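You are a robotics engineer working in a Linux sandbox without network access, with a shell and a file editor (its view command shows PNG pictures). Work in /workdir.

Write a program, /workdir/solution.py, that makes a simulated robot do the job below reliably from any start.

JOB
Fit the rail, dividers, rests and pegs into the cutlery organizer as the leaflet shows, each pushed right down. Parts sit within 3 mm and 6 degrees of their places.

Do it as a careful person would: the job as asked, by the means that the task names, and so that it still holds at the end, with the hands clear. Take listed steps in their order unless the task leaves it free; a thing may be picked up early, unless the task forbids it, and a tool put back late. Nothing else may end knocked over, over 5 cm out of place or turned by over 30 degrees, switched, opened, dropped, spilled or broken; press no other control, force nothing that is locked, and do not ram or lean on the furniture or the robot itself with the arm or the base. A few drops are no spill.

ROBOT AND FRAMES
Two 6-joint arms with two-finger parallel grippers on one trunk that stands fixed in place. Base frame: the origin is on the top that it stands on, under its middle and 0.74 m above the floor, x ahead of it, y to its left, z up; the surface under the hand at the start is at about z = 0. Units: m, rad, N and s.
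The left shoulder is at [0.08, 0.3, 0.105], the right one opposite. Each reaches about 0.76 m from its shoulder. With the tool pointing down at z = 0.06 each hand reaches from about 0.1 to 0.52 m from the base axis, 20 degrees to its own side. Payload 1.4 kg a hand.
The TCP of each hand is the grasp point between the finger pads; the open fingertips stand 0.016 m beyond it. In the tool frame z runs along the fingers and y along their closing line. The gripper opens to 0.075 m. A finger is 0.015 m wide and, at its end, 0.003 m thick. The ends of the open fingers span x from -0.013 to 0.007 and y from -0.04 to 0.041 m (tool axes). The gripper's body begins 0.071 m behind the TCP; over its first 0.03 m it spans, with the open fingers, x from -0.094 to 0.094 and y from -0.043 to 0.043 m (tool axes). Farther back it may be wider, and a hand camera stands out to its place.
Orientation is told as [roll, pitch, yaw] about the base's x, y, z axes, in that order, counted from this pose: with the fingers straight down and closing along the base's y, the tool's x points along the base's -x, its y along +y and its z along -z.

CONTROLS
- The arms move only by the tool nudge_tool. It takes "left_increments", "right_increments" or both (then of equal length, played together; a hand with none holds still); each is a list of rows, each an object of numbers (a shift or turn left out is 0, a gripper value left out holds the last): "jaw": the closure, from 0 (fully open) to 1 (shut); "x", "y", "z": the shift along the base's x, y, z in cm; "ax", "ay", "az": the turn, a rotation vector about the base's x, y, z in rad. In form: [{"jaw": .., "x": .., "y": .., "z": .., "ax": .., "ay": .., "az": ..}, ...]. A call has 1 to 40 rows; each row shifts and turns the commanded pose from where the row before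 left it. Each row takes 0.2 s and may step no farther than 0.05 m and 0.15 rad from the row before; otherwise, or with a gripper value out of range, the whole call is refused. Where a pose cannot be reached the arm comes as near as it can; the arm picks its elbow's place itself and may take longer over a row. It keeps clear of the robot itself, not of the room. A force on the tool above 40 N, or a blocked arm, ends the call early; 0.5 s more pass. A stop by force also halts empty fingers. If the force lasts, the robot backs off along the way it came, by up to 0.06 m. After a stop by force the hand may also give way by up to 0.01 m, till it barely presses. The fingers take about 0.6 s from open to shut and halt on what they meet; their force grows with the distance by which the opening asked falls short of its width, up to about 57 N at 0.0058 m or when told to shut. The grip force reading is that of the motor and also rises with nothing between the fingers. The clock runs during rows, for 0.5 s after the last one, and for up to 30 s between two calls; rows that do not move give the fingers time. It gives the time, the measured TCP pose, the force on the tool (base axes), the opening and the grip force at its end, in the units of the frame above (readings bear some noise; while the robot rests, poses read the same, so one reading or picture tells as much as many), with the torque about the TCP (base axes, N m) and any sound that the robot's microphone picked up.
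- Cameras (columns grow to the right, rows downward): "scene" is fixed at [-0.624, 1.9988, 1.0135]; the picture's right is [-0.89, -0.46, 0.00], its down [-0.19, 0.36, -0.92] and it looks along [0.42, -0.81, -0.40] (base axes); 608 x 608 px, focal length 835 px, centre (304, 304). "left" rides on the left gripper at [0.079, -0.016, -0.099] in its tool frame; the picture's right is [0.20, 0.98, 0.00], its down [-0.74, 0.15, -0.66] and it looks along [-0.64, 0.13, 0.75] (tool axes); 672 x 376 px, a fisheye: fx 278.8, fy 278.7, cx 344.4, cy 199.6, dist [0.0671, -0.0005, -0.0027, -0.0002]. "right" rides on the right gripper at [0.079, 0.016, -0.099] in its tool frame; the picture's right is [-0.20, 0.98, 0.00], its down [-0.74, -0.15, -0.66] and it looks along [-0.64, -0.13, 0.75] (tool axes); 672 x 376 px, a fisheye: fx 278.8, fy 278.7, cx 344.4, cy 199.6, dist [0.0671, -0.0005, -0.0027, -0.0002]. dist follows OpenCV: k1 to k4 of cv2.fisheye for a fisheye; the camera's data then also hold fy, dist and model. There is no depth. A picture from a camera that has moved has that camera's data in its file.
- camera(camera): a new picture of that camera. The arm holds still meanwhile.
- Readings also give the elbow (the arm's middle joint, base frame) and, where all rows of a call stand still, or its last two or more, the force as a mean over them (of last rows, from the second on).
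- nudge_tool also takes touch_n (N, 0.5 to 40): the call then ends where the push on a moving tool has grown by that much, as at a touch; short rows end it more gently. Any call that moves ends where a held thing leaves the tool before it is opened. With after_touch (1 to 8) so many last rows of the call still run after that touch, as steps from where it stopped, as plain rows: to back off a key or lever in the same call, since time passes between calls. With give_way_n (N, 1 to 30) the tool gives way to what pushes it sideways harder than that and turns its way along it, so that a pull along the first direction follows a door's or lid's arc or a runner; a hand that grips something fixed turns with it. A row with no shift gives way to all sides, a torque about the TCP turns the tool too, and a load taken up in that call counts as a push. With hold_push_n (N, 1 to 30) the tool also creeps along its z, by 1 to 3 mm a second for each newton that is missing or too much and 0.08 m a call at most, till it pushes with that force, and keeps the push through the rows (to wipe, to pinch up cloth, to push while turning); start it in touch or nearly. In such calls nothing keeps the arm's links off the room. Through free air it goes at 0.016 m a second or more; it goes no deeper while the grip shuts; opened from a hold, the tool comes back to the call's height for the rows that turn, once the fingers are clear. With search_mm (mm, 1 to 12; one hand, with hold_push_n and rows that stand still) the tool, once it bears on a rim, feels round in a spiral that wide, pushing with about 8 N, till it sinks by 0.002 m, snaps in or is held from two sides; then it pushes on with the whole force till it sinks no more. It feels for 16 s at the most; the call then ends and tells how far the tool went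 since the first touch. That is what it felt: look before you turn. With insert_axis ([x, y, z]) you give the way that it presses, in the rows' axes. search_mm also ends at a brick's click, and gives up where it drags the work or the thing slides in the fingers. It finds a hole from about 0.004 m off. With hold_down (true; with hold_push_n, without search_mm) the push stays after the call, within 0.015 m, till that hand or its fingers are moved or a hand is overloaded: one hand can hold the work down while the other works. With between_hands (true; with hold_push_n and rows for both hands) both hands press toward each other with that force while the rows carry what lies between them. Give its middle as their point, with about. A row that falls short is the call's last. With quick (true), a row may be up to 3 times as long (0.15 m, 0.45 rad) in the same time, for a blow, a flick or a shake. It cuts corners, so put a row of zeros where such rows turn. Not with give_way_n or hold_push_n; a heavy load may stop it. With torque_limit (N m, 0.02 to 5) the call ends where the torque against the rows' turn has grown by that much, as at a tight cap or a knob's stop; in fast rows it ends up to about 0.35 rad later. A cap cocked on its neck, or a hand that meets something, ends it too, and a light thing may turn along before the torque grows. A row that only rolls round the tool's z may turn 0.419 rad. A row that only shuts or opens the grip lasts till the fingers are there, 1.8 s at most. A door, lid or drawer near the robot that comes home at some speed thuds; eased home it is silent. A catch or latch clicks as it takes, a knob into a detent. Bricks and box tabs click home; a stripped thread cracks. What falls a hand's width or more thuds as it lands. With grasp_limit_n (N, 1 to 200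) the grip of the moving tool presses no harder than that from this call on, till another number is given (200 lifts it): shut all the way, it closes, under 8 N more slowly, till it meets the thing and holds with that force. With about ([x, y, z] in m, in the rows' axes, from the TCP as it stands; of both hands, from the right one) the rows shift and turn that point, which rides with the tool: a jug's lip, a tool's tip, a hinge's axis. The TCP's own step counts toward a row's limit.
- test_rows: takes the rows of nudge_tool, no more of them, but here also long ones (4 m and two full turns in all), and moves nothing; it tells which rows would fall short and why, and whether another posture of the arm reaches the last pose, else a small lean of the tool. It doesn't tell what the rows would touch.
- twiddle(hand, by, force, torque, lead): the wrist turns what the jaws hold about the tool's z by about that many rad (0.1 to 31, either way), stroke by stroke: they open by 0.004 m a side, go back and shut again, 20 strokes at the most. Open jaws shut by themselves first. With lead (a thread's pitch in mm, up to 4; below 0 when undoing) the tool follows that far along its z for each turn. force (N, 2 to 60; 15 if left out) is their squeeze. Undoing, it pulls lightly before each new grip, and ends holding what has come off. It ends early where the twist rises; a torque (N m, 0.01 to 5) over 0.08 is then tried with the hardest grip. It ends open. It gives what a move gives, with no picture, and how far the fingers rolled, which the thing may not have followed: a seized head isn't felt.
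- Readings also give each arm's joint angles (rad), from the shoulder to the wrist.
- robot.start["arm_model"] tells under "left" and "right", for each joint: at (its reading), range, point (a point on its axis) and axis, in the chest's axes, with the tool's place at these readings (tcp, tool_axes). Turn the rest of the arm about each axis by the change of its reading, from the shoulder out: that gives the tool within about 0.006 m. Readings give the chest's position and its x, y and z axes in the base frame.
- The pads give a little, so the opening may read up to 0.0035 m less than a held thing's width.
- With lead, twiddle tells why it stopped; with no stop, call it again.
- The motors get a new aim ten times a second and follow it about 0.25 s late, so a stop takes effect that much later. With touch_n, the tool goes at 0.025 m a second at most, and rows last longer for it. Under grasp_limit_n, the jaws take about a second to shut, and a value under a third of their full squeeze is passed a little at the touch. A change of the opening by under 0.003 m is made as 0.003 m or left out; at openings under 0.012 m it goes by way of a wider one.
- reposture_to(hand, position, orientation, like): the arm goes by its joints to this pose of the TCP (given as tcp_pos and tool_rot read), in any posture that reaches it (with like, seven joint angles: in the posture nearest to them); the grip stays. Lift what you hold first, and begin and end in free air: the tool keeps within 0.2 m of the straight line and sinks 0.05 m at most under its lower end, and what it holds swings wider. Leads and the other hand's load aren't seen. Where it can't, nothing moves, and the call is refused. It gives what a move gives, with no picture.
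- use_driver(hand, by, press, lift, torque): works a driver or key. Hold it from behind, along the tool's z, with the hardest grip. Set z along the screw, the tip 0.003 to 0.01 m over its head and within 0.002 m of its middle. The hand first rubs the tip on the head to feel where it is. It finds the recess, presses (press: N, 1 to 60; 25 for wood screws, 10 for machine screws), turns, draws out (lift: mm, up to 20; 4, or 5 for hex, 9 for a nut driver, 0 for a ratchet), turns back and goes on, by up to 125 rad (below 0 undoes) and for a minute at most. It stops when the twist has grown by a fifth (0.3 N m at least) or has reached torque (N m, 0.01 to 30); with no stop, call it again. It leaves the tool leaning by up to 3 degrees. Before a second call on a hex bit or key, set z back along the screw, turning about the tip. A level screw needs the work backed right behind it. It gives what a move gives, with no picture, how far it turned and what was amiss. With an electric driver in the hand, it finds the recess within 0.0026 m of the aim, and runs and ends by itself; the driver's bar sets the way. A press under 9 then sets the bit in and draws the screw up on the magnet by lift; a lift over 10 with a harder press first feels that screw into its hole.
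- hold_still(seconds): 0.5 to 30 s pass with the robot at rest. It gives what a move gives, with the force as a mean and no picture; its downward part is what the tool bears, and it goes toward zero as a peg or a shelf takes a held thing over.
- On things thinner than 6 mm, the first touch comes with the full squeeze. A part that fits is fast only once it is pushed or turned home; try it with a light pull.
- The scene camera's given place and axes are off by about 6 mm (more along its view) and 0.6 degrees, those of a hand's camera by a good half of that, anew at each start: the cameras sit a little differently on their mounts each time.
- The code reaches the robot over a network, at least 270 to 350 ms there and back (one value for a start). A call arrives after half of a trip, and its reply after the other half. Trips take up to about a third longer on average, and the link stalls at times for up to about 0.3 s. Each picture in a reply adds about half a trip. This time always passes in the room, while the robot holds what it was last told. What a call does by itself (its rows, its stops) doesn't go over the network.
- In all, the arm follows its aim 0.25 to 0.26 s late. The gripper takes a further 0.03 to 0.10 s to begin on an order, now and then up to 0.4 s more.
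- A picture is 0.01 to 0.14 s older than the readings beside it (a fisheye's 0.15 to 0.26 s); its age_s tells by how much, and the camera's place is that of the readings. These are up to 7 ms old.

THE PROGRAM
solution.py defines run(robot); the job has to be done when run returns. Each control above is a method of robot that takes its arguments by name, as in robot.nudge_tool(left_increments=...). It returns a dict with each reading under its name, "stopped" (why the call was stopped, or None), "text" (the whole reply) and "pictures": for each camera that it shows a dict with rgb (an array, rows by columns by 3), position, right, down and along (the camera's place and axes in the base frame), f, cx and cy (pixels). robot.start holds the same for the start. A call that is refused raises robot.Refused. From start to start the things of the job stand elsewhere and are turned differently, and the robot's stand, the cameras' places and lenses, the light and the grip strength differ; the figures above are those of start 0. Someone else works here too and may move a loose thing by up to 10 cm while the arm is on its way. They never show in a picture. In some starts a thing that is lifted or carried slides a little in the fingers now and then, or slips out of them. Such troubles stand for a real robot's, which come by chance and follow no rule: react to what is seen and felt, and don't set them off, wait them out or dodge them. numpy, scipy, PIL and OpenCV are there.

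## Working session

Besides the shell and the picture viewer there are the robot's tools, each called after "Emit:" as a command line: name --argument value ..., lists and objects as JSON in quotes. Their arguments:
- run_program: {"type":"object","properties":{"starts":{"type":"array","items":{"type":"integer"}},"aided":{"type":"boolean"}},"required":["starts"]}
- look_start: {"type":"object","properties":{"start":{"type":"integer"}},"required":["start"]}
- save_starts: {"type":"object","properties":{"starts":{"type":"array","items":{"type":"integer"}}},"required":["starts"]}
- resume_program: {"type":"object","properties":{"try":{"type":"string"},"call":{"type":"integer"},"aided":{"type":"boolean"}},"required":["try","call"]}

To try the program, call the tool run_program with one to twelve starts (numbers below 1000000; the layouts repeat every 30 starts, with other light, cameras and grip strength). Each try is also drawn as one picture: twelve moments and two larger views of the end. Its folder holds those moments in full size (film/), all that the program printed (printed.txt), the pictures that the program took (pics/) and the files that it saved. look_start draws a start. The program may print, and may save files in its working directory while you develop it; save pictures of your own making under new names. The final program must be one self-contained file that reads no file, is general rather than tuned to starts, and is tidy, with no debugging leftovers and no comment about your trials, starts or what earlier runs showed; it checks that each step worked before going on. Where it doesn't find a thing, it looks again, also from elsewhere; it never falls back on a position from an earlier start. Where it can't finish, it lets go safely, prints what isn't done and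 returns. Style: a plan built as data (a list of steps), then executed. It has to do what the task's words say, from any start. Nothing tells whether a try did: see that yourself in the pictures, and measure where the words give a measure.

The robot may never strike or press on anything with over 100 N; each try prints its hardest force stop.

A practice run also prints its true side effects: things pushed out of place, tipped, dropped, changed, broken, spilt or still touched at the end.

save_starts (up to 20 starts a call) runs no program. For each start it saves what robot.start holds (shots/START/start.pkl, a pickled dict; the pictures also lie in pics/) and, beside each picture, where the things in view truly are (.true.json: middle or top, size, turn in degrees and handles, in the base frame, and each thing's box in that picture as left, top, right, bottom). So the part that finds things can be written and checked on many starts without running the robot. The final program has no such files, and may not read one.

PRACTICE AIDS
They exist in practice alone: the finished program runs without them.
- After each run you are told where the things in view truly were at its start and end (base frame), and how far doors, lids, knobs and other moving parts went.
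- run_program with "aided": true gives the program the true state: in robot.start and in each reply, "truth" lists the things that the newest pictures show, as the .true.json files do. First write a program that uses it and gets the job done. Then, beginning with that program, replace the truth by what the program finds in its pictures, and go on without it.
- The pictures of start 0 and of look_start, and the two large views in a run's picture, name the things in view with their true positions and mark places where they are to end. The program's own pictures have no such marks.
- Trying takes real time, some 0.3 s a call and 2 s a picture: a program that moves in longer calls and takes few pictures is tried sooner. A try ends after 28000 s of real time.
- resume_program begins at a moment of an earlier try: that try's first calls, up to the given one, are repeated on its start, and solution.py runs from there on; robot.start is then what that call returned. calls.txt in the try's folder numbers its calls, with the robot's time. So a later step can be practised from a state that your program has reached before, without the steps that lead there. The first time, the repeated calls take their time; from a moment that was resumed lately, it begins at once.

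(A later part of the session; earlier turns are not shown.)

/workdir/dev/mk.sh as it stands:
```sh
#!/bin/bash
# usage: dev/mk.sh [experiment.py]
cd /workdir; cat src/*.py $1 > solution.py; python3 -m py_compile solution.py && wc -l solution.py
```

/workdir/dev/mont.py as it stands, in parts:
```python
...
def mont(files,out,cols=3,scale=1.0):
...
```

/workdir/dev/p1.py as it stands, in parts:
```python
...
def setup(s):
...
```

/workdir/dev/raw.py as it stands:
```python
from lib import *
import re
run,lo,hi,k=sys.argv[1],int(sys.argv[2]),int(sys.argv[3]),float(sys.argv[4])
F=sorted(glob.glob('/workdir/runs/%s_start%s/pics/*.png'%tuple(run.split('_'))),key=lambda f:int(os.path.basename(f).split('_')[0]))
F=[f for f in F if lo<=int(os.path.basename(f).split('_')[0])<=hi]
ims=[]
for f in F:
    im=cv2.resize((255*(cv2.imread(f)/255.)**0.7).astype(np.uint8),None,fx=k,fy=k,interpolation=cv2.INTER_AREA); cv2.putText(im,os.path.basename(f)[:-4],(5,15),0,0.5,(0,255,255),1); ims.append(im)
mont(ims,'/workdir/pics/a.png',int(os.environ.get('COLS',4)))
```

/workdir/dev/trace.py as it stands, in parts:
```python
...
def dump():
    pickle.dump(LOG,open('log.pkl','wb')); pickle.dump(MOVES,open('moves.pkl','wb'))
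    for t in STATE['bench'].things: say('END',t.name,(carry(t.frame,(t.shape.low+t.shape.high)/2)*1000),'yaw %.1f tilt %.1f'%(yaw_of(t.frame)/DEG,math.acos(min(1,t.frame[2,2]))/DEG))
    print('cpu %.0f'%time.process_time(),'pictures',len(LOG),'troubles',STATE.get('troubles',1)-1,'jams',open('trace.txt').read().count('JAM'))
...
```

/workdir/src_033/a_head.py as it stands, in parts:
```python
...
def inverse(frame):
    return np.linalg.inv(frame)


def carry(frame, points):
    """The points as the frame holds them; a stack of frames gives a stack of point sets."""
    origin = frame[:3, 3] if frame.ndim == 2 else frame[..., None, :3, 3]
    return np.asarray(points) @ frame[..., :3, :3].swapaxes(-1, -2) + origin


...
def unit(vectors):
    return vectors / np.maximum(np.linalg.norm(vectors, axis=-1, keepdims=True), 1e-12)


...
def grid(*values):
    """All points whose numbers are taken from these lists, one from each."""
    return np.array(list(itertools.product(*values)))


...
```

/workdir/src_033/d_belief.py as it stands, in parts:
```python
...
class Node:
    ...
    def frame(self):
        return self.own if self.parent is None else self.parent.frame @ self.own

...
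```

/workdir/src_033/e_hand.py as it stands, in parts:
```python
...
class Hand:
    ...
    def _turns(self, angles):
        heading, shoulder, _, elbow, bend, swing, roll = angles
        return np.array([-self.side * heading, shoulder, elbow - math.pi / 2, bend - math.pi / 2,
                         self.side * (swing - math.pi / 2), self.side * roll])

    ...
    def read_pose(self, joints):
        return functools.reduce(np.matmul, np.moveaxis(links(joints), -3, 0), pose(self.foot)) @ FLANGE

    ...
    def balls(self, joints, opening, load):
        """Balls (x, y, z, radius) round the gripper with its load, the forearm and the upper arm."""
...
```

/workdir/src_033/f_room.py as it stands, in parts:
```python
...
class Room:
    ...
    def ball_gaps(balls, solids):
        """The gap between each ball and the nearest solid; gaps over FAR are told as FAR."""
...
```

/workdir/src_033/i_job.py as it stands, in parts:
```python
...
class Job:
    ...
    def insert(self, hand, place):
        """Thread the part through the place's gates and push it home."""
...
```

View /workdir/pics/a.png

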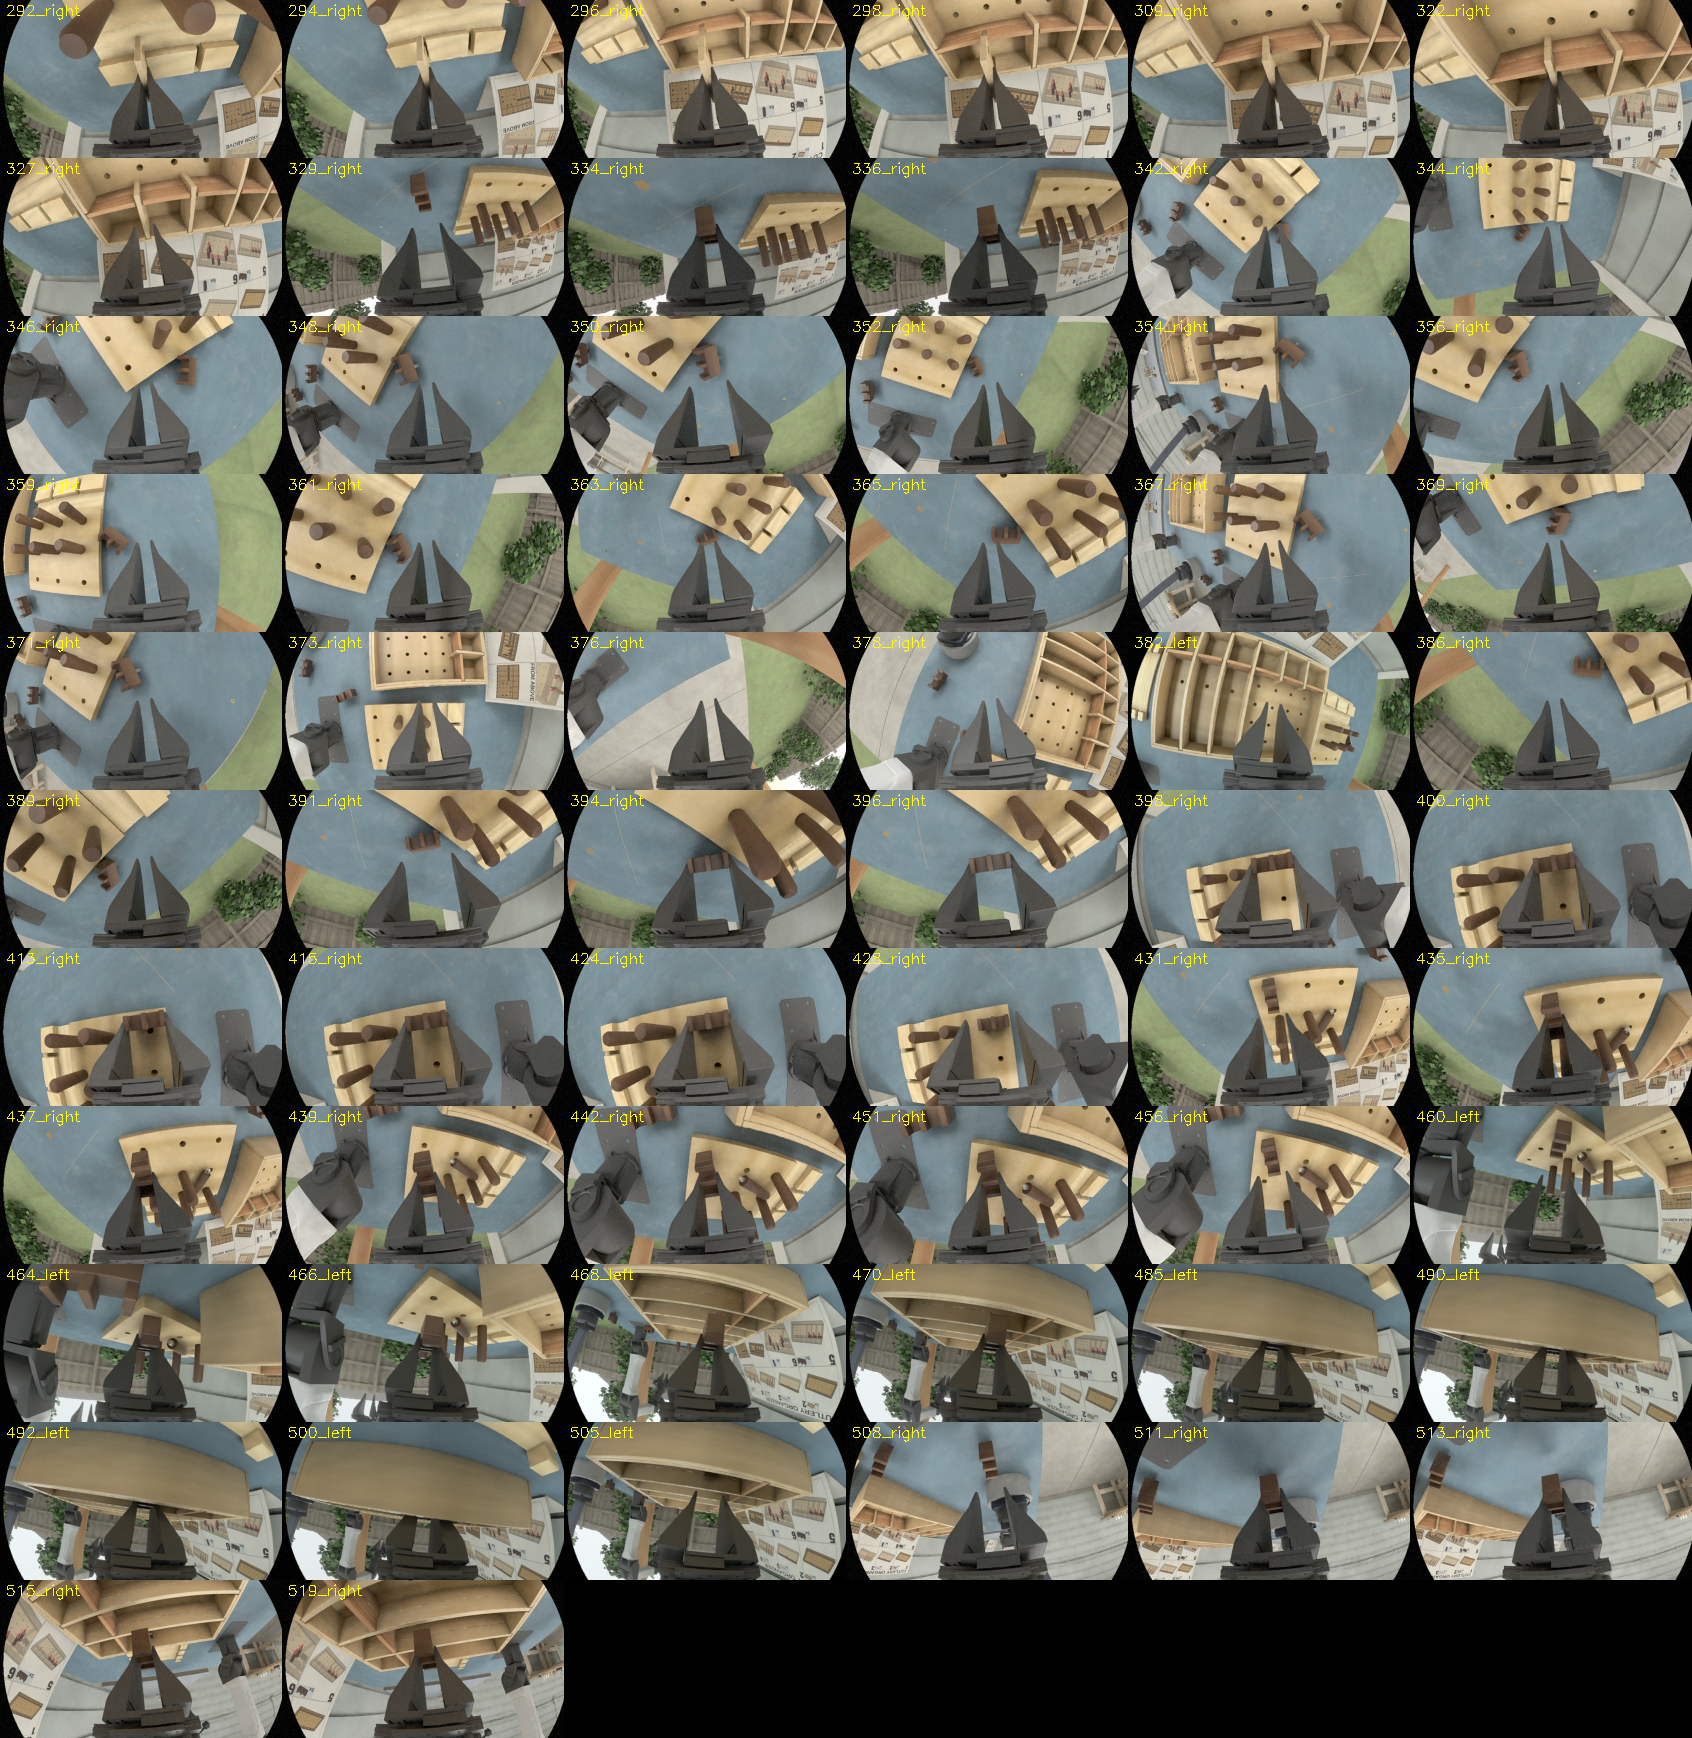

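```bash
cd /workdir; python3 - <<'E'
import glob,os
F=sorted(glob.glob('runs/033_start108/pics/*.png'),key=lambda f:int(os.path.basename(f).split('_')[0]))
F=[os.path.basename(f) for f in F if not os.path.basename(f).startswith('000')]
C=[l.split() for l in open('runs/033_start108/calls.txt') if 'camera' in l]
for f,c in zip(F,C):
    if 385<int(f.split('_')[0])<436: print(f,c[0],c[1],end=' | ')
E
cat > solution.py <<'E'
import numpy as np,pickle
def run(robot):
    print([l for l in robot.start['text'].split('\n') if l.startswith('right')])
    r=robot.camera(camera='scene')
    print([(np.round(t['centre'],3).tolist(),t.get('tilt')) for t in r['truth'] if 'peg' in t['name']])
    pickle.dump(robot.start,open('st.pkl','wb'))
E
sed -n 385,392p runs/033_start108/calls.txt; cd dev; COLS=3 python3 raw.py 033_108 398 431 0.8
```

```text
386_right.png 337 936.0 | 389_right.png 339 943.6 | 391_right.png 341 951.7 | 394_right.png 344 958.2 | 396_right.png 346 964.2 | 398_right.png 348 972.4 | 400_right.png 350 979.6 | 413_right.png 362 1010.5 | 415_right.png 364 1014.3 | 424_right.png 373 1036.5 | 428_right.png 377 1043.5 | 431_right.png 379 1050.8 | 435_right.png 383 1059.9 | 385 1065.6 s camera
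386 1071.7 s nudge_tool
387 1072.1 s camera
388 1079.2 s nudge_tool
389 1081.9 s nudge_tool
390 1082.2 s camera
391 1085.4 s nudge_tool
392 1088.1 s nudge_tool
```

View /workdir/pics/a.png

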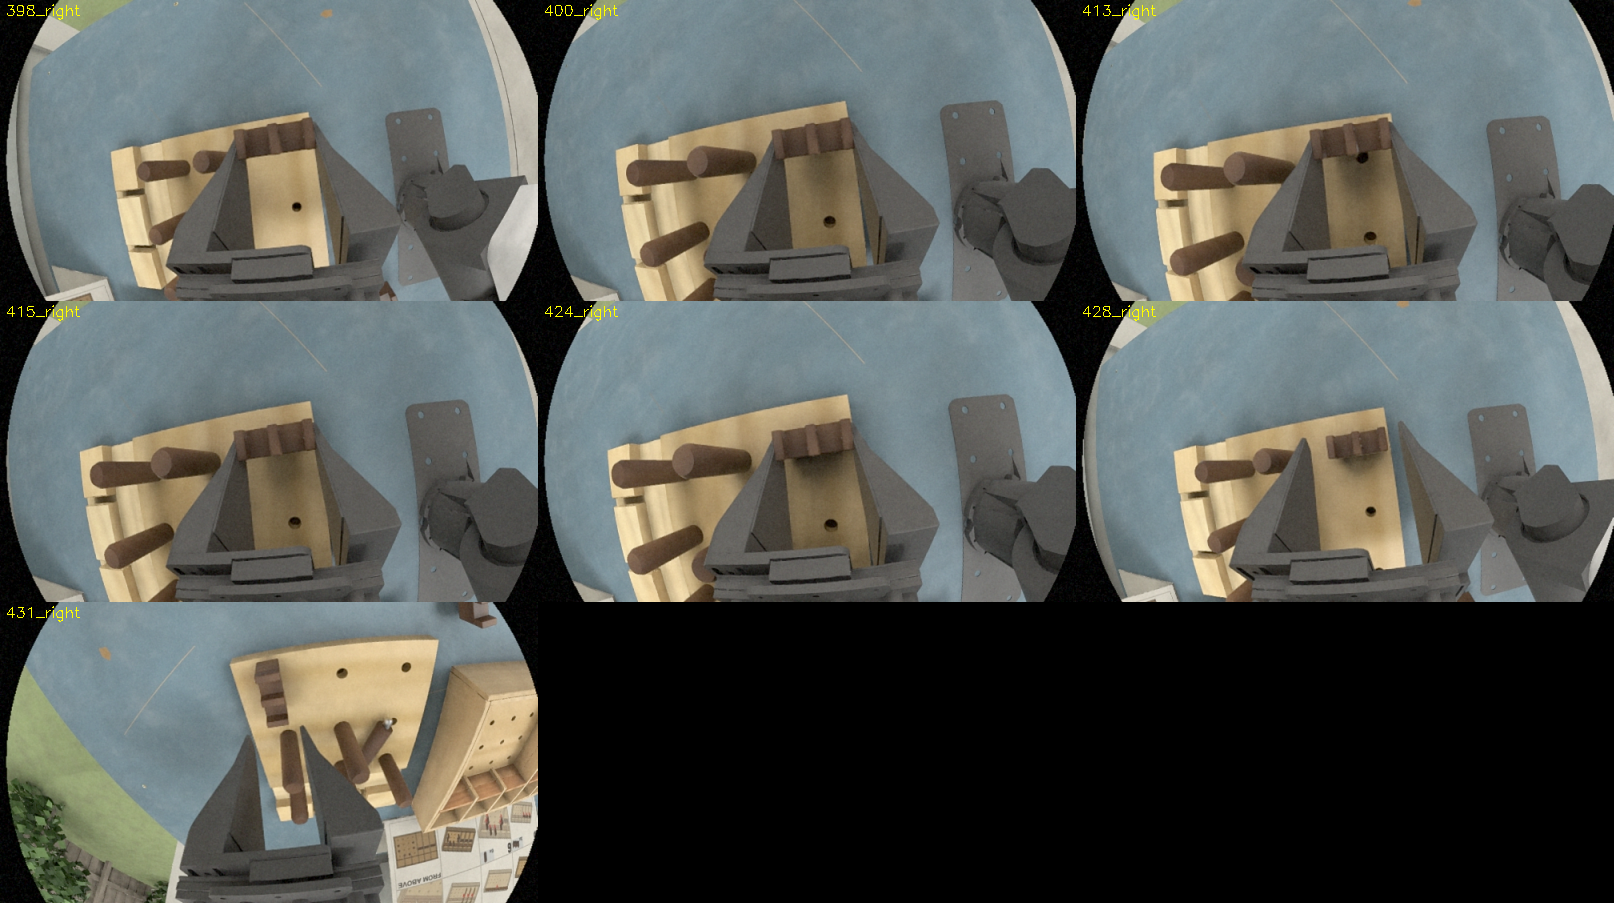

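Emit:
resume_program --try "033_start108" --call 372 --aided true

```text
start 108: the program ran to its end; ended at 1037 s after 1 calls; force stops 0; side effects: org rest2 is still touched; picture: runs/039_start108/film.png
truly, at the start (base frame, m): cutlery organizer middle [0.325, 0.003, 0.03], turned -86.0 degrees; cross rail middle [0.36, 0.38, 0.028], turned 0.0 degrees; long divider middle [0.305, 0.34, 0.028], turned 0.0 degrees; long divider middle [0.305, 0.3, 0.028], turned 0.0 degrees; long divider middle [0.305, 0.26, 0.028], turned 0.0 degrees; short divider middle [0.393, -0.285, 0.028], turned 0.0 degrees; short divider middle [0.393, -0.355, 0.028], turned 0.0 degrees; dish peg middle [0.26, -0.265, 0.043], turned -90.0 degrees; dish peg middle [0.26, -0.32, 0.043], turned -90.0 degrees; dish peg middle [0.26, -0.375, 0.043], turned -90.0 degrees; dish peg middle [0.315, -0.265, 0.043], turned -90.0 degrees; dish peg middle [0.315, -0.32, 0.043], turned -90.0 degrees; dish peg middle [0.315, -0.375, 0.043], turned -90.0 degrees; cutlery rest middle [0.004, -0.121, 0.02], turned 80.0 degrees; cutlery rest middle [0.193, -0.48, 0.02], turned -177.0 degrees; leaflet middle [0.601, -0.016, 0.133], turned -90.0 degrees
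truly, at the end (base frame, m): cutlery organizer middle [0.325, 0.003, 0.03], turned -86.0 degrees; cross rail middle [0.387, 0.007, 0.037], turned -86.0 degrees; long divider middle [0.32, 0.066, 0.037], turned 4.0 degrees; long divider middle [0.324, 0.008, 0.037], turned 4.0 degrees; long divider middle [0.317, 0.124, 0.037], turned 4.0 degrees; short divider middle [0.42, -0.109, 0.037], turned 4.0 degrees; dish peg middle [0.26, -0.265, 0.043], turned -90.0 degrees; dish peg middle [0.26, -0.32, 0.043], turned -90.0 degrees; dish peg middle [0.26, -0.375, 0.043], turned -90.0 degrees; dish peg middle [0.315, -0.265, 0.043], turned -90.0 degrees; dish peg middle [0.315, -0.32, 0.043], turned -90.0 degrees; dish peg middle [0.315, -0.375, 0.043], turned -90.0 degrees; cutlery rest middle [0.004, -0.121, 0.02], turned 80.0 degrees; cutlery rest middle [0.132, -0.204, 0.02], turned 17.0 degrees; cutlery rest middle [0.201, -0.38, 0.026], turned 0.0 degrees
['right_tcp_pos: [0.2123, -0.371, 0.0497]', 'right_tool_rot: [0.101, 0.796, 1.709]', 'right_ft_force: [0.1, 12.5, 10.6]', 'right_moment: [0.47, 0.03, -0.07]', 'right_gripper_width: 0.0454', 'right_grasp_force: 56.0', 'right_joint angles: [0.489, -0.028, 0.0, 2.569, 1.054, 2.257, -1.012]', 'right_elbow: [0.0709, -0.2939, 0.369]', "right joints allow a turn about the tool's z of: [0.873, -0.698]"]
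[([0.26, -0.265, 0.043], 0), ([0.26, -0.32, 0.043], 0), ([0.26, -0.375, 0.043], 0), ([0.315, -0.265, 0.043], 0), ([0.315, -0.32, 0.043], 0), ([0.315, -0.375, 0.043], 0)]
```

```bash
cd /workdir/dev; cat > p4.py <<'E'
from p1 import *
job,T=setup(18); b=job.bench; h=b.hands[1]
j=h._turns([0.489, -0.028, 0.0, 2.569, 1.054, 2.257, -1.012]); F=h.read_pose(j); print(F)
# true: rest at (0.201,-0.38), z origin 0.0157
for y in (-0.265,-0.32,-0.375):
    for z in (0.05,0.065,0.0815): print(y,z,carry(inverse(F),(0.26,y,z))*1000)
for t in b.things:
    if t.shape is PEG:
        for w in (0.0454,0.06):
            B=h.balls(j,w,NO_BALLS)[0]; g=b.room.ball_gaps(B,[(t.shape,t.frame)]); print(t.frame[:2,3],w,'%.1f'%(g.min()*1000),carry(inverse(F),B[g.argmin(),:3])*1000)
print(carry(inverse(F),(0.2,-0.38,0.0157+0.018))*1000)
E
python3 p4.py
```

```text
[[ 0.095 -0.995 -0.002  0.212]
 [-0.692 -0.065 -0.719 -0.371]
 [ 0.715  0.069 -0.695  0.05 ]
 [ 0.     0.     0.     1.   ]]
-0.265 0.05 [-68.822 -54.302 -76.243]
-0.265 0.065 [-58.095 -53.26  -86.675]
-0.265 0.0815 [-46.294 -52.115 -98.15 ]
-0.32 0.05 [-30.738 -50.723 -36.723]
-0.32 0.065 [-20.011 -49.681 -47.155]
-0.32 0.0815 [ -8.21  -48.536 -58.631]
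-0.375 0.05 [  7.346 -47.144   2.797]
-0.375 0.065 [ 18.073 -46.102  -7.636]
-0.375 0.0815 [ 29.874 -44.957 -19.111]
[ 0.26  -0.375] 0.0454 10.2 [  6.    -28.084  -8.301]
[ 0.26  -0.375] 0.06 3.2 [  6.    -34.413  -2.476]
[ 0.26 -0.32] 0.0454 1.6 [-28.  -37.7 -50. ]
[ 0.26 -0.32] 0.06 -3.5 [-23.809 -43.166 -42.665]
[ 0.26  -0.265] 0.0454 -3.5 [-44. -25. -86.]
[ 0.26  -0.265] 0.06 -3.5 [-44. -25. -86.]
[ 0.315 -0.375] 0.0454 25.0 [ 6.  24.2 15. ]
[ 0.315 -0.375] 0.06 25.0 [ 6.  31.5 15. ]
[ 0.315 -0.32 ] 0.0454 25.0 [ 6.  24.2 15. ]
[ 0.315 -0.32 ] 0.06 25.0 [ 6.  31.5 15. ]
[ 0.315 -0.265] 0.0454 25.0 [ 6.  24.2 15. ]
[ 0.315 -0.265] 0.06 25.0 [ 6.  31.5 15. ]
[-6.558 11.778 17.818]
```

```bash
cd /workdir; grep -E "STOP|TROUBLE|\] pick|back_off" runs/035_start106/trace.txt | sed -n '/STOP/,$p' | head -8 | cut -c1-330; grep -E "\] pick" runs/035_start106/trace.txt | tail -2
cat > dev/x9.py <<'E'

def run(robot):
    print([l for l in robot.start['text'].split('\n') if not l.startswith(('right','chest'))])
    for d in grid((-1,0,1),(-1,0,1),(0,1)):
        if d.any():
            r=robot.test_rows(left_increments=[dict(zip('xyz',map(float,0.4*unit(d))))]*10); print(d,r['every row is in reach'] if 'every row is in reach' in r else [k for k in r if k not in('text','pictures','truth','stopped')],r['text'][:150])
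E
dev/mk.sh dev/x9.py
```

```text
[366 t956 p80] STOP/SOUND None ["left hand out of reach, approached as far as the arm can: row 13 (row 13: the arm would meet the robot's body; short by 0.009 m and 0.035 rad)", "left joints allow a turn about the tool's z of: [0.0, -0.873]"]
[366 t956 p80] TROUBLE in pick the left arm was stopped: out of reach
[366 t956 p80] back_off 
[369 t962 p80] STOP/SOUND None ['left hand out of reach, approached as far as the arm can: row 3 (row 3: the arm would meet the other arm; short by 0.004 m and 0.0 rad)', "left joints allow a turn about the tool's z of: [0.0, -0.873]"]
[369 t962 p80] TROUBLE in back_off the left arm was stopped: out of reach
[369 t962 p80] back_off 
[370 t963 p80] STOP/SOUND None ['left hand out of reach, approached as far as the arm can: row 1 (row 1: the arm would meet the other arm; short by 0.004 m and 0.0 rad)', "left joints allow a turn about the tool's z of: [0.0, -0.873]"]
[370 t963 p80] TROUBLE in back_off the left arm was stopped: out of reach
[332 t866 p74] pick done, slid [-0.3  1.  -0.1  1.  -0.2  1.7] w17.4
[363 t943 p79] pick rest left cost 13.8 at [  66.4 -144.1   10.1] tool [12. -0. 23.] tilt 0.10
2248 solution.py
```

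Emit:
resume_program --try "035_start106" --call 370

```text
start 106: the program ran to its end; ended at 969 s after 17 calls; force stops 0; side effects: none; picture: runs/040_start106/film.png
truly, at the start (base frame, m): cutlery organizer middle [0.267, 0.205, 0.03], turned -92.0 degrees; cross rail middle [0.36, 0.58, 0.028], turned 0.0 degrees; long divider middle [0.305, 0.54, 0.028], turned 0.0 degrees; long divider middle [0.305, 0.5, 0.028], turned 0.0 degrees; long divider middle [0.305, 0.46, 0.028], turned 0.0 degrees; short divider middle [0.393, -0.085, 0.028], turned 0.0 degrees; short divider middle [0.393, -0.155, 0.028], turned 0.0 degrees; dish peg middle [0.26, -0.065, 0.043], turned -90.0 degrees; dish peg middle [0.26, -0.12, 0.043], turned -90.0 degrees; dish peg middle [0.26, -0.175, 0.043], turned -90.0 degrees; dish peg middle [0.315, -0.065, 0.043], turned -90.0 degrees; dish peg middle [0.315, -0.12, 0.043], turned -90.0 degrees; dish peg middle [0.315, -0.175, 0.043], turned -90.0 degrees; cutlery rest middle [0.2, -0.06, 0.025], turned -90.0 degrees; cutlery rest middle [0.149, -0.136, 0.02], turned 162.0 degrees; cutlery rest middle [0.08, -0.146, 0.02], turned -22.0 degrees
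truly, at the end (base frame, m): cutlery organizer middle [0.267, 0.205, 0.03], turned -92.0 degrees; cross rail middle [0.329, 0.203, 0.037], turned -92.0 degrees; long divider middle [0.268, 0.211, 0.037], turned -2.0 degrees; long divider middle [0.268, 0.269, 0.037], turned -2.0 degrees; long divider middle [0.27, 0.327, 0.037], turned -2.0 degrees; short divider middle [0.353, 0.147, 0.037], turned -2.0 degrees; short divider middle [0.351, 0.085, 0.037], turned -2.0 degrees; dish peg middle [0.26, -0.065, 0.043], turned -90.0 degrees; dish peg middle [0.26, -0.12, 0.043], turned -90.0 degrees; dish peg middle [0.26, -0.175, 0.043], turned -90.0 degrees; dish peg middle [0.315, -0.12, 0.043], turned -90.0 degrees; dish peg middle [0.315, -0.175, 0.043], turned -90.0 degrees; cutlery rest middle [0.282, 0.358, 0.025], turned 89.0 degrees; cutlery rest middle [0.28, 0.298, 0.025], turned 88.0 degrees; cutlery rest middle [0.08, -0.146, 0.02], turned -22.0 degrees
: [0.0529, -0.1584, 0.0995]', 'left_tool_rot: [-0.089, -0.091, -0.374]', 'left_ft_force: [-0.5, 3.7, -1.4]', 'left_moment: [-0.02, 0.01, 0.02]', 'left_gripper_width: 0.0314', 'left_grasp_force: 0.0', 'left_joint angles: [1.517, 0.744, 0.0, 0.899, 1.381, 1.616, 1.136]', 'left_elbow: [0.071, 0.1021, 0.299]', 'left hand out of reach, approached as far as the arm can: row 1 (row 1: the arm would meet the other arm; short by 0.004 m and 0.0 rad)', "left joints allow a turn about the tool's z of: [0.0, -0.873]"]
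[-1 -1  0] ['left hand would fall short'] left hand would fall short: row 1, 2, 3, 4, 5, 6, 7, 8, 9, 10 (row 1: the arm would meet the other arm; short by 0.004 m and 0.0 rad; no clear posture
[-1 -1  1] ['left hand would fall short'] left hand would fall short: row 1, 2, 3, 4, 5, 6, 7, 8, 9, 10 (row 1: the arm would meet the other arm; short by 0.004 m and 0.0 rad; no clear posture
[-1  0  0] ['left hand would fall short'] left hand would fall short: row 1, 2, 3, 4, 5, 6, 7, 8, 9, 10 (row 1: the arm would meet the other arm; short by 0.004 m and 0.0 rad; no clear posture
[-1  0  1] ['left hand would fall short'] left hand would fall short: row 1, 2, 3, 4, 5, 6, 7, 8, 9, 10 (row 1: the arm would meet the other arm; short by 0.004 m and 0.0 rad; no clear posture
[-1  1  0]  every row is in reach
[-1  1  1]  every row is in reach
[ 0 -1  0] ['left hand would fall short'] left hand would fall short: row 1, 2, 3, 4, 5, 6, 7, 8, 9, 10 (row 1: the arm would meet the other arm; short by 0.004 m and 0.0 rad; no clear posture
[ 0 -1  1] ['left hand would fall short'] left hand would fall short: row 1, 2, 3, 4, 5, 6, 7, 8, 9, 10 (row 1: the arm would meet the other arm; short by 0.004 m and 0.0 rad; no clear posture
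[0 0 1] ['left hand would fall short'] left hand would fall short: row 1, 2, 3, 4, 5, 6, 7, 8, 9, 10 (row 1: the arm would meet the other arm; short by 0.004 m and 0.0 rad; no clear posture
[0 1 0]  every row is in reach
[0 1 1]  every row is in reach
[ 1 -1  0] ['left hand would fall short'] left hand would fall short: row 1, 2, 3, 4, 5, 6, 7, 8, 9, 10 (row 1: the arm would meet the other arm; short by 0.004 m and 0.0 rad; no clear posture
[ 1 -1  1] ['left hand would fall short'] left hand would fall short: row 1, 2, 3, 4, 5, 6, 7, 8, 9, 10 (row 1: the arm would meet the other arm; short by 0.004 m and 0.0 rad; no clear posture
[1 0 0]  every row is in reach
[1 0 1]  every row is in reach
[1 1 0]  every row is in reach
[1 1 1]  every row is in reach
```

```bash
cd /workdir; cat src/c_vision.py; sed -n '/^class Thing/,$p' src/d_belief.py; cat dev/ed.py dev/mk.sh; python3 - <<'E'
import cv2,sys,numpy as np
sys.path.insert(0,'dev')
from mont import mont
L=[('102','722_right',440,100),('102','729_left',360,90),('102','743_right',455,175),('102','778_right',255,150),('102','755_left',490,150),('108','563_right',475,165),('108','744_right',400,140),('108','628_right',260,80)]
mont([cv2.resize(cv2.imread(f'runs/033_start{s}/pics/{n}.png')[max(0,y-75):max(0,y-75)+150,x-75:x+75],None,fx=2.6,fy=2.6,interpolation=cv2.INTER_CUBIC) for s,n,x,y in L],'pics/a.png',4)
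E
```

```text
# ---------------------------------------------------------------- pictures

TONES = ("wood", "cherry", "walnut", "dark")
PLAIN = 50  # a thing with fewer edge points in a picture than this is as good as hidden
FINGER_TIP = np.array([(7, 0, 16), (7, 2.8, 16), (-5, 0, 16), (-5, 2.8, 16), (-19, 0, 2), (-19, 2, 2),
                       (7, 0, -12), (7, 7.3, -12), (-28, 0, -12), (-28, 3, -12)]) * MM
FINGER_ROOT = np.array([(7, 0, -12), (7, 7.3, -12), (-28, 0, -12), (-28, 3, -12), (7, 24, -50), (7, 0, -50),
                        (7, 25, -66), (7, 0, -66), (-75, 0, -66), (-75, 10, -66)]) * MM
PALM = np.array([(x, y, z) for x in (7, -90) for y in (-48, 48) for z in (-66, -100)]) * MM

# Weights on log red, green, blue and 1. One tells cherry from its surroundings,
# three tell walnut from pale wood, from the table and from cherry.
CHERRY = np.array([2.3, -2.6, 0.5, 0])
WALNUT = np.array([(1.48, -2.91, 1.26, 0.014), (1.84, -2.85, 0.88, -0.21), (0.31, -2.86, 1.99, 0.58)])


class Picture:
    """One camera picture, with the channels and the edge search that the fits need."""

    def __init__(self, data):
        self.rgb = np.asarray(data["rgb"]).astype(np.float32)
        self.size = np.array(self.rgb.shape[1::-1])
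        self.focal = np.array([data["f"], data.get("fy", data["f"])])
        self.centre = np.array([data["cx"], data["cy"]])
        self.dist = data.get("dist")
        self.blind = cv2.dilate((cv2.blur(self.rgb.max(2), (5, 5)) < 6).astype(np.uint8), np.ones((9, 9), np.uint8))
        self._slopes = {}

    def _bend(self, angle):
        if self.dist is None:
            return np.tan(np.minimum(angle, 1.4))
        square, k = np.minimum(angle, 1.6) ** 2, self.dist
        return angle * (1 + square * (k[0] + square * (k[1] + square * (k[2] + square * k[3]))))

    def project(self, points):
        radius = np.maximum(np.hypot(points[..., 0], points[..., 1]), 1e-12)
        scale = self._bend(np.arctan2(radius, points[..., 2])) / radius
        return points[..., :2] * scale[..., None] * self.focal + self.centre

    def rays(self, pixels):
        offset = (np.asarray(pixels) - self.centre) / self.focal
        radius = np.maximum(norms(offset), 1e-12)
        table = np.linspace(0, 1.4, 700)
        angle = np.interp(radius, self._bend(table), table)
        return np.concatenate([offset * (np.sin(angle) / radius)[..., None], np.cos(angle)[..., None]], -1)

    def cover_gripper(self, mount, opening):
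        """Mark the pixels that the hand itself fills; `mount` is the camera's pose in the tool frame."""
        pieces = [(piece + (0, opening / 2, 0)) * (1, side, 1)
                  for piece in (FINGER_TIP, FINGER_ROOT) for side in (-1, 1)]
        mask = np.zeros_like(self.blind)
        for piece in pieces + [PALM]:
            for a, b, c in itertools.combinations(carry(inverse(mount), piece), 3):
                sides = np.linspace([a, b, c], [b, c, a], 5, axis=1).reshape(-1, 3)
                cv2.fillPoly(mask, [np.rint(self.project(sides)).astype(np.int32)], 1)
        self.blind |= cv2.dilate(mask, cv2.getStructuringElement(cv2.MORPH_ELLIPSE, (7, 7)))
        self._slopes.clear()

    def open_at(self, pixels):
        inside = ((pixels > 3) & (pixels < self.size - 4)).all(-1)
        column, row = np.where(inside[..., None], pixels, 0).round().astype(int).T
        return inside & (self.blind[row, column] == 0).T

    def levels(self):
        """Log-scale pictures, one below the other, in which each of the TONES is bright."""
        logs = np.dstack([np.log((self.rgb + 8) / 64), np.ones_like(self.blind)])
        return np.vstack([np.log(np.maximum(self.rgb @ (1, 0, -0.3), 0) + 15), logs @ CHERRY, (logs @ WALNUT.T).min(2),
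                          -np.log(self.rgb.max(2) + 15)]).astype(np.float32)

    def layer(self, tone):
        return np.split(self.levels, len(TONES))[TONES.index(tone)]

    def slopes(self, blur):
        """Direction of the levels' slope at each pixel, with a length near 1 at clear edges."""
        if blur not in self._slopes:
            known = np.tile(1 - self.blind.astype(np.float32), (len(TONES), 1))
            smooth = cv2.GaussianBlur(self.levels * known, (0, 0), blur)
            smooth /= cv2.GaussianBlur(known, (0, 0), blur) + 1e-4
            across, down = (cv2.Sobel(smooth, -1, k, 1 - k) * known * (0.3 * blur) for k in (1, 0))
            length = np.sqrt(across ** 2 + down ** 2 + 0.12 ** 2)
            self._slopes[blur] = cv2.merge([across / length, down / length])
        return self._slopes[blur]

    def find_edges(self, pixels, normals, signed, layer, reach):
        """For each point, the offset along its normal to the likeliest edge, and how clear that is (0 to 1)."""
        step = 0.25 if reach < 3 else 0.5
        offsets = np.arange(-reach - 1.5, reach + 1.6, step, dtype=np.float32)
        line = pixels[:, None].astype(np.float32) + offsets[:, None] * normals[:, None].astype(np.float32)
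        sideways = (normals[:, None, ::-1] * (1, -1)).astype(np.float32)
        colour = sum(cv2.remap(self.rgb, line + k * sideways, None, cv2.INTER_CUBIC) for k in (-1.2, 0, 1.2)) / 3
        level = cv2.remap(self.levels, line + layer[:, None], None, cv2.INTER_LINEAR)
        span = round(1.5 / step)
        change = norms(colour[:, span:] - colour[:, :-span])
        contrast = change / (norms(colour[:, span:] + colour[:, :-span]) / 2 + 40)
        wrong_way = signed[:, None] & (level[:, span:] - level[:, :-span] < -0.02)
        offsets = (offsets[span:] + offsets[:-span])[1:-1] / 2
        before, peak, after = change[:, :-2], change[:, 1:-1], change[:, 2:]
        clear = np.clip((contrast[:, 1:-1] - 0.025) / 0.06, 0, 1) * (peak >= before) * (peak > after)
        clear *= np.where(wrong_way[:, 1:-1], 0.15, 1) * np.sqrt(peak / (peak.max(1, keepdims=True) + 1e-6))
        best = np.arange(len(pixels)), (clear * np.exp(-0.5 * (offsets / (0.7 * reach)) ** 2)).argmax(1)
        vertex = 0.5 * (before - after)[best] / np.minimum((before - 2 * peak + after)[best], -1e-6)
        return offsets[best[1]] + step * np.clip(vertex, -1, 1), clear[best]


class Fit:
    """A model's pose in the camera's frame, how well the picture bears it out, and how sharp it is."""

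    def __init__(self, frame, support=0.0, count=0, information=np.zeros((6, 6)), cost=0.0):
        self.frame, self.support, self.count, self.information, self.cost = frame, support, count, information, cost

    @property
    def merit(self):
        return self.support * self.count / (self.count + 15) - 0.004 * self.cost

    @property
    def sure(self):
        return self.support > 0.85 and self.cost < 12

    def beats(self, other):
        return self.count > PLAIN and self.merit > max(other.merit + 0.025 + 5.5 / self.count, 0.48)


class Contour:
    """The visible edge points of a model at one pose, spaced evenly in the picture.

    A model is a list of (shape, pose in the model's frame). `screens` are the other solids
    that may hide it, as (shape, pose in the camera's frame).
    """

    def __init__(self, picture, model, frame, up, screens, limit):
        self.picture = picture
        pieces = []
        for shape, local in model:
            back = inverse(frame @ local)
            places, steps, bright = shape.outline(back[:3, 3], back[:3, :3] @ up)
            pieces.append((carry(local, places), steps @ local[:3, :3].T, bright @ local[:3, :3].T,
                           np.full(len(places), TONES.index(shape.tone))))
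        places, steps, bright, tones = map(np.concatenate, zip(*pieces))
        points = carry(frame, places)
        pixels = picture.project(points)
        lengths = norms(picture.project(points + steps @ frame[:3, :3].T) - pixels)
        lengths *= picture.open_at(pixels) & (points[:, 2] > 0.02)
        keep = self._thin(lengths, max(1.5, lengths.sum() / (2.5 * limit)))
        for shape, where in [(shape, frame @ local) for shape, local in model] + list(screens):
            back = inverse(where)
            keep = keep[~shape.hides(carry(back, points[keep]), back[:3, 3])]
        keep = keep[self._thin(np.ones(len(keep)), max(1, len(keep) / limit))]
        self.places, self.steps, self.bright = places[keep], steps[keep], bright[keep]
        self.signed = self.bright.any(1)
        self.layer = (tones[keep, None] * (0, picture.size[1])).astype(np.float32)

    @staticmethod
    def _thin(lengths, spacing):
        return np.flatnonzero(np.diff(np.floor(np.cumsum(lengths) / spacing), prepend=0))

    def at(self, frame):
        """Pixels, their normals toward the bright side, and the pixels' change with a twist of the pose."""
        points = carry(frame, self.places)
        pixels = self.picture.project(points)
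        by_shift = np.stack([(self.picture.project(points + 1e-5 * way) - pixels) / 1e-5 for way in np.eye(3)], 2)
        in_picture = by_shift @ frame[:3, :3]
        normals = unit(np.einsum("nij,nj->ni", in_picture, self.steps))[:, ::-1] * (1, -1)
        normals[np.einsum("ni,nij,nj->n", normals, in_picture, self.bright) < 0] *= -1
        return pixels, normals, np.concatenate([np.cross(points[:, None], by_shift), by_shift], 2)


def fit_model(picture, model, guess, doubt, up, screens=(), draws=4000, starts=5):
    """Fit the model near `guess` (covariance `doubt`); all poses and `up` are in the camera's frame."""
    contour = Contour(picture, model, guess, up, screens, 260)
    if len(contour.places) < 12:
        return Fit(guess)
    doubt = doubt + 1e-12 * np.eye(6)
    fits = [refine(picture, model, start, guess, doubt, up, screens, (5, 3, 2), 300)
            for start in rough_poses(picture, contour, guess, doubt, draws, starts)]
    best = max(fits, key=lambda fit: fit.merit)
    return refine(picture, model, best.frame, guess, doubt, up, screens, (2, 1.5, 1.2), 900)


def distinct(trials, values, gauge, count, apart):
    """The best few trials that lie this far apart, by the given gauge."""
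    chosen = []
    while len(chosen) < count and np.isfinite(values.max()):
        chosen.append(trials[values.argmax()])
        gaps = trials - chosen[-1]
        values = np.where(((gaps @ gauge) * gaps).sum(1) > apart ** 2, values, -np.inf)
    return np.array(chosen)


def rough_poses(picture, contour, guess, doubt, draws, starts):
    """Try many poses on the blurred picture and give the best few that differ."""
    pixels, normals, motion = contour.at(guess)
    root = np.linalg.cholesky(doubt)
    motion = (motion @ root).reshape(-1, 6).astype(np.float32)
    gauge = motion.T @ motion / len(pixels)
    random = np.random.default_rng(1)

    def scores(trials, blur):
        moved = (trials.astype(np.float32) @ motion.T).reshape(len(trials), -1, 2) + pixels.astype(np.float32)
        np.clip(moved[..., 1], 0, picture.size[1] - 1, out=moved[..., 1])
        slope = cv2.remap(picture.slopes(blur), moved + contour.layer, None, cv2.INTER_NEAREST)
        across = slope[..., 0] * normals[:, 0].astype(np.float32) + slope[..., 1] * normals[:, 1].astype(np.float32)
        return (across * np.where(contour.signed, abs(across), 0.5 * across)).mean(1) - 0.003 * (trials ** 2).sum(1)

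    if np.trace(gauge) < 2 ** 2:
        return [guess]
    trials = 1.2 * random.standard_normal((draws, 6))
    trials[0] = 0
    leaders = distinct(trials, scores(trials, 3.5 if np.trace(gauge) > 8 ** 2 else 2), gauge, 4 * starts, 4)
    for blur, width in ((3.5, 2.5), (2, 1.5), (2, 1), (1.2, 0.7)):
        near = np.linalg.cholesky(np.linalg.inv(gauge / width ** 2 + 2 * np.eye(6)))
        trials = leaders[:, None] + random.standard_normal((len(leaders), 60, 6)) @ near.T
        trials[:, 0] = leaders
        values = scores(trials.reshape(-1, 6), blur).reshape(len(leaders), -1)
        leaders = trials[np.arange(len(leaders)), values.argmax(1)]
    return [untwist(root @ trial) @ guess for trial in distinct(leaders, values.max(1), gauge, starts, 2.5)]


def refine(picture, model, frame, guess, doubt, up, screens, reaches, limit):
    """Pull the pose onto the nearest edges, by robust least squares.

    A seventh unknown lets all edges lie a little toward their bright side, as bevels and blur make them seem to.
    """
    contour = Contour(picture, model, frame, up, screens, limit)
    if len(contour.places) < 12:
        return Fit(frame)
    prior, bias = np.eye(7), 0.0
    prior[:6, :6] = np.linalg.inv(doubt)
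    for reach in reaches:
        pixels, normals, motion = contour.at(frame)
        rows = np.einsum("ni,nij->nj", normals, motion)
        per_mm = norms(rows[:, 3:]) * MM
        rows = np.column_stack([rows, contour.signed * np.hypot(0.2, 0.1 * per_mm)])
        pixels = pixels + bias * rows[:, 6:] * normals
        offsets, clear = picture.find_edges(pixels, normals, contour.signed, contour.layer, reach)
        away, step = np.append(twist(frame @ inverse(guess)), bias), np.zeros(7)
        width = np.hypot(0.3 * reach, 0.2 * per_mm)
        for _ in range(5):
            weights = min(1.4, 140 / len(pixels)) * clear * (width / (width ** 2 + (offsets - rows @ step) ** 2)) ** 2
            information = rows.T @ (rows * weights[:, None])
            step = np.linalg.solve(information + prior, rows.T @ (weights * offsets) - prior @ away)
        frame, bias = untwist(step[:6]) @ frame, bias + step[6]
    closeness = np.exp(-0.5 * (offsets - rows @ step) ** 2 / (0.55 ** 2 + (0.2 * per_mm) ** 2))
    support = np.average(np.minimum(2 * clear, 1) * closeness, weights=np.where(contour.signed, 1, 0.6))
    information -= np.outer(information[6], information[6]) / (information[6, 6] + 1)
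    return Fit(frame, support, len(pixels), information[:6, :6], (away + step) @ prior @ (away + step))
class Thing(Node):
    """A solid on the table, in a fixture or in a hand."""

    def __init__(self, belief, name, shape, parent, local, doubt):
        super().__init__(belief, parent, local, doubt)
        self.name, self.shape = name, shape

    def balls_in(self, frame):
        return np.hstack([carry(inverse(frame) @ self.frame, self.shape.balls[:, :3]), self.shape.balls[:, 3:]])
def sub(f,a,b,n=1):
    f='/workdir/'+f; s=open(f).read(); assert a in s,(f,a); open(f,'w').write(s.replace(a,b,n))
def span(f,a,b,new):
    f='/workdir/'+f; s=open(f).read(); i=s.index(a); j=s.index(b,i+1) if b else len(s); open(f,'w').write(s[:i]+new+s[j:])
#!/bin/bash
# usage: dev/mk.sh [experiment.py]
cd /workdir; cat src/*.py $1 > solution.py; python3 -m py_compile solution.py && wc -l solution.py
```

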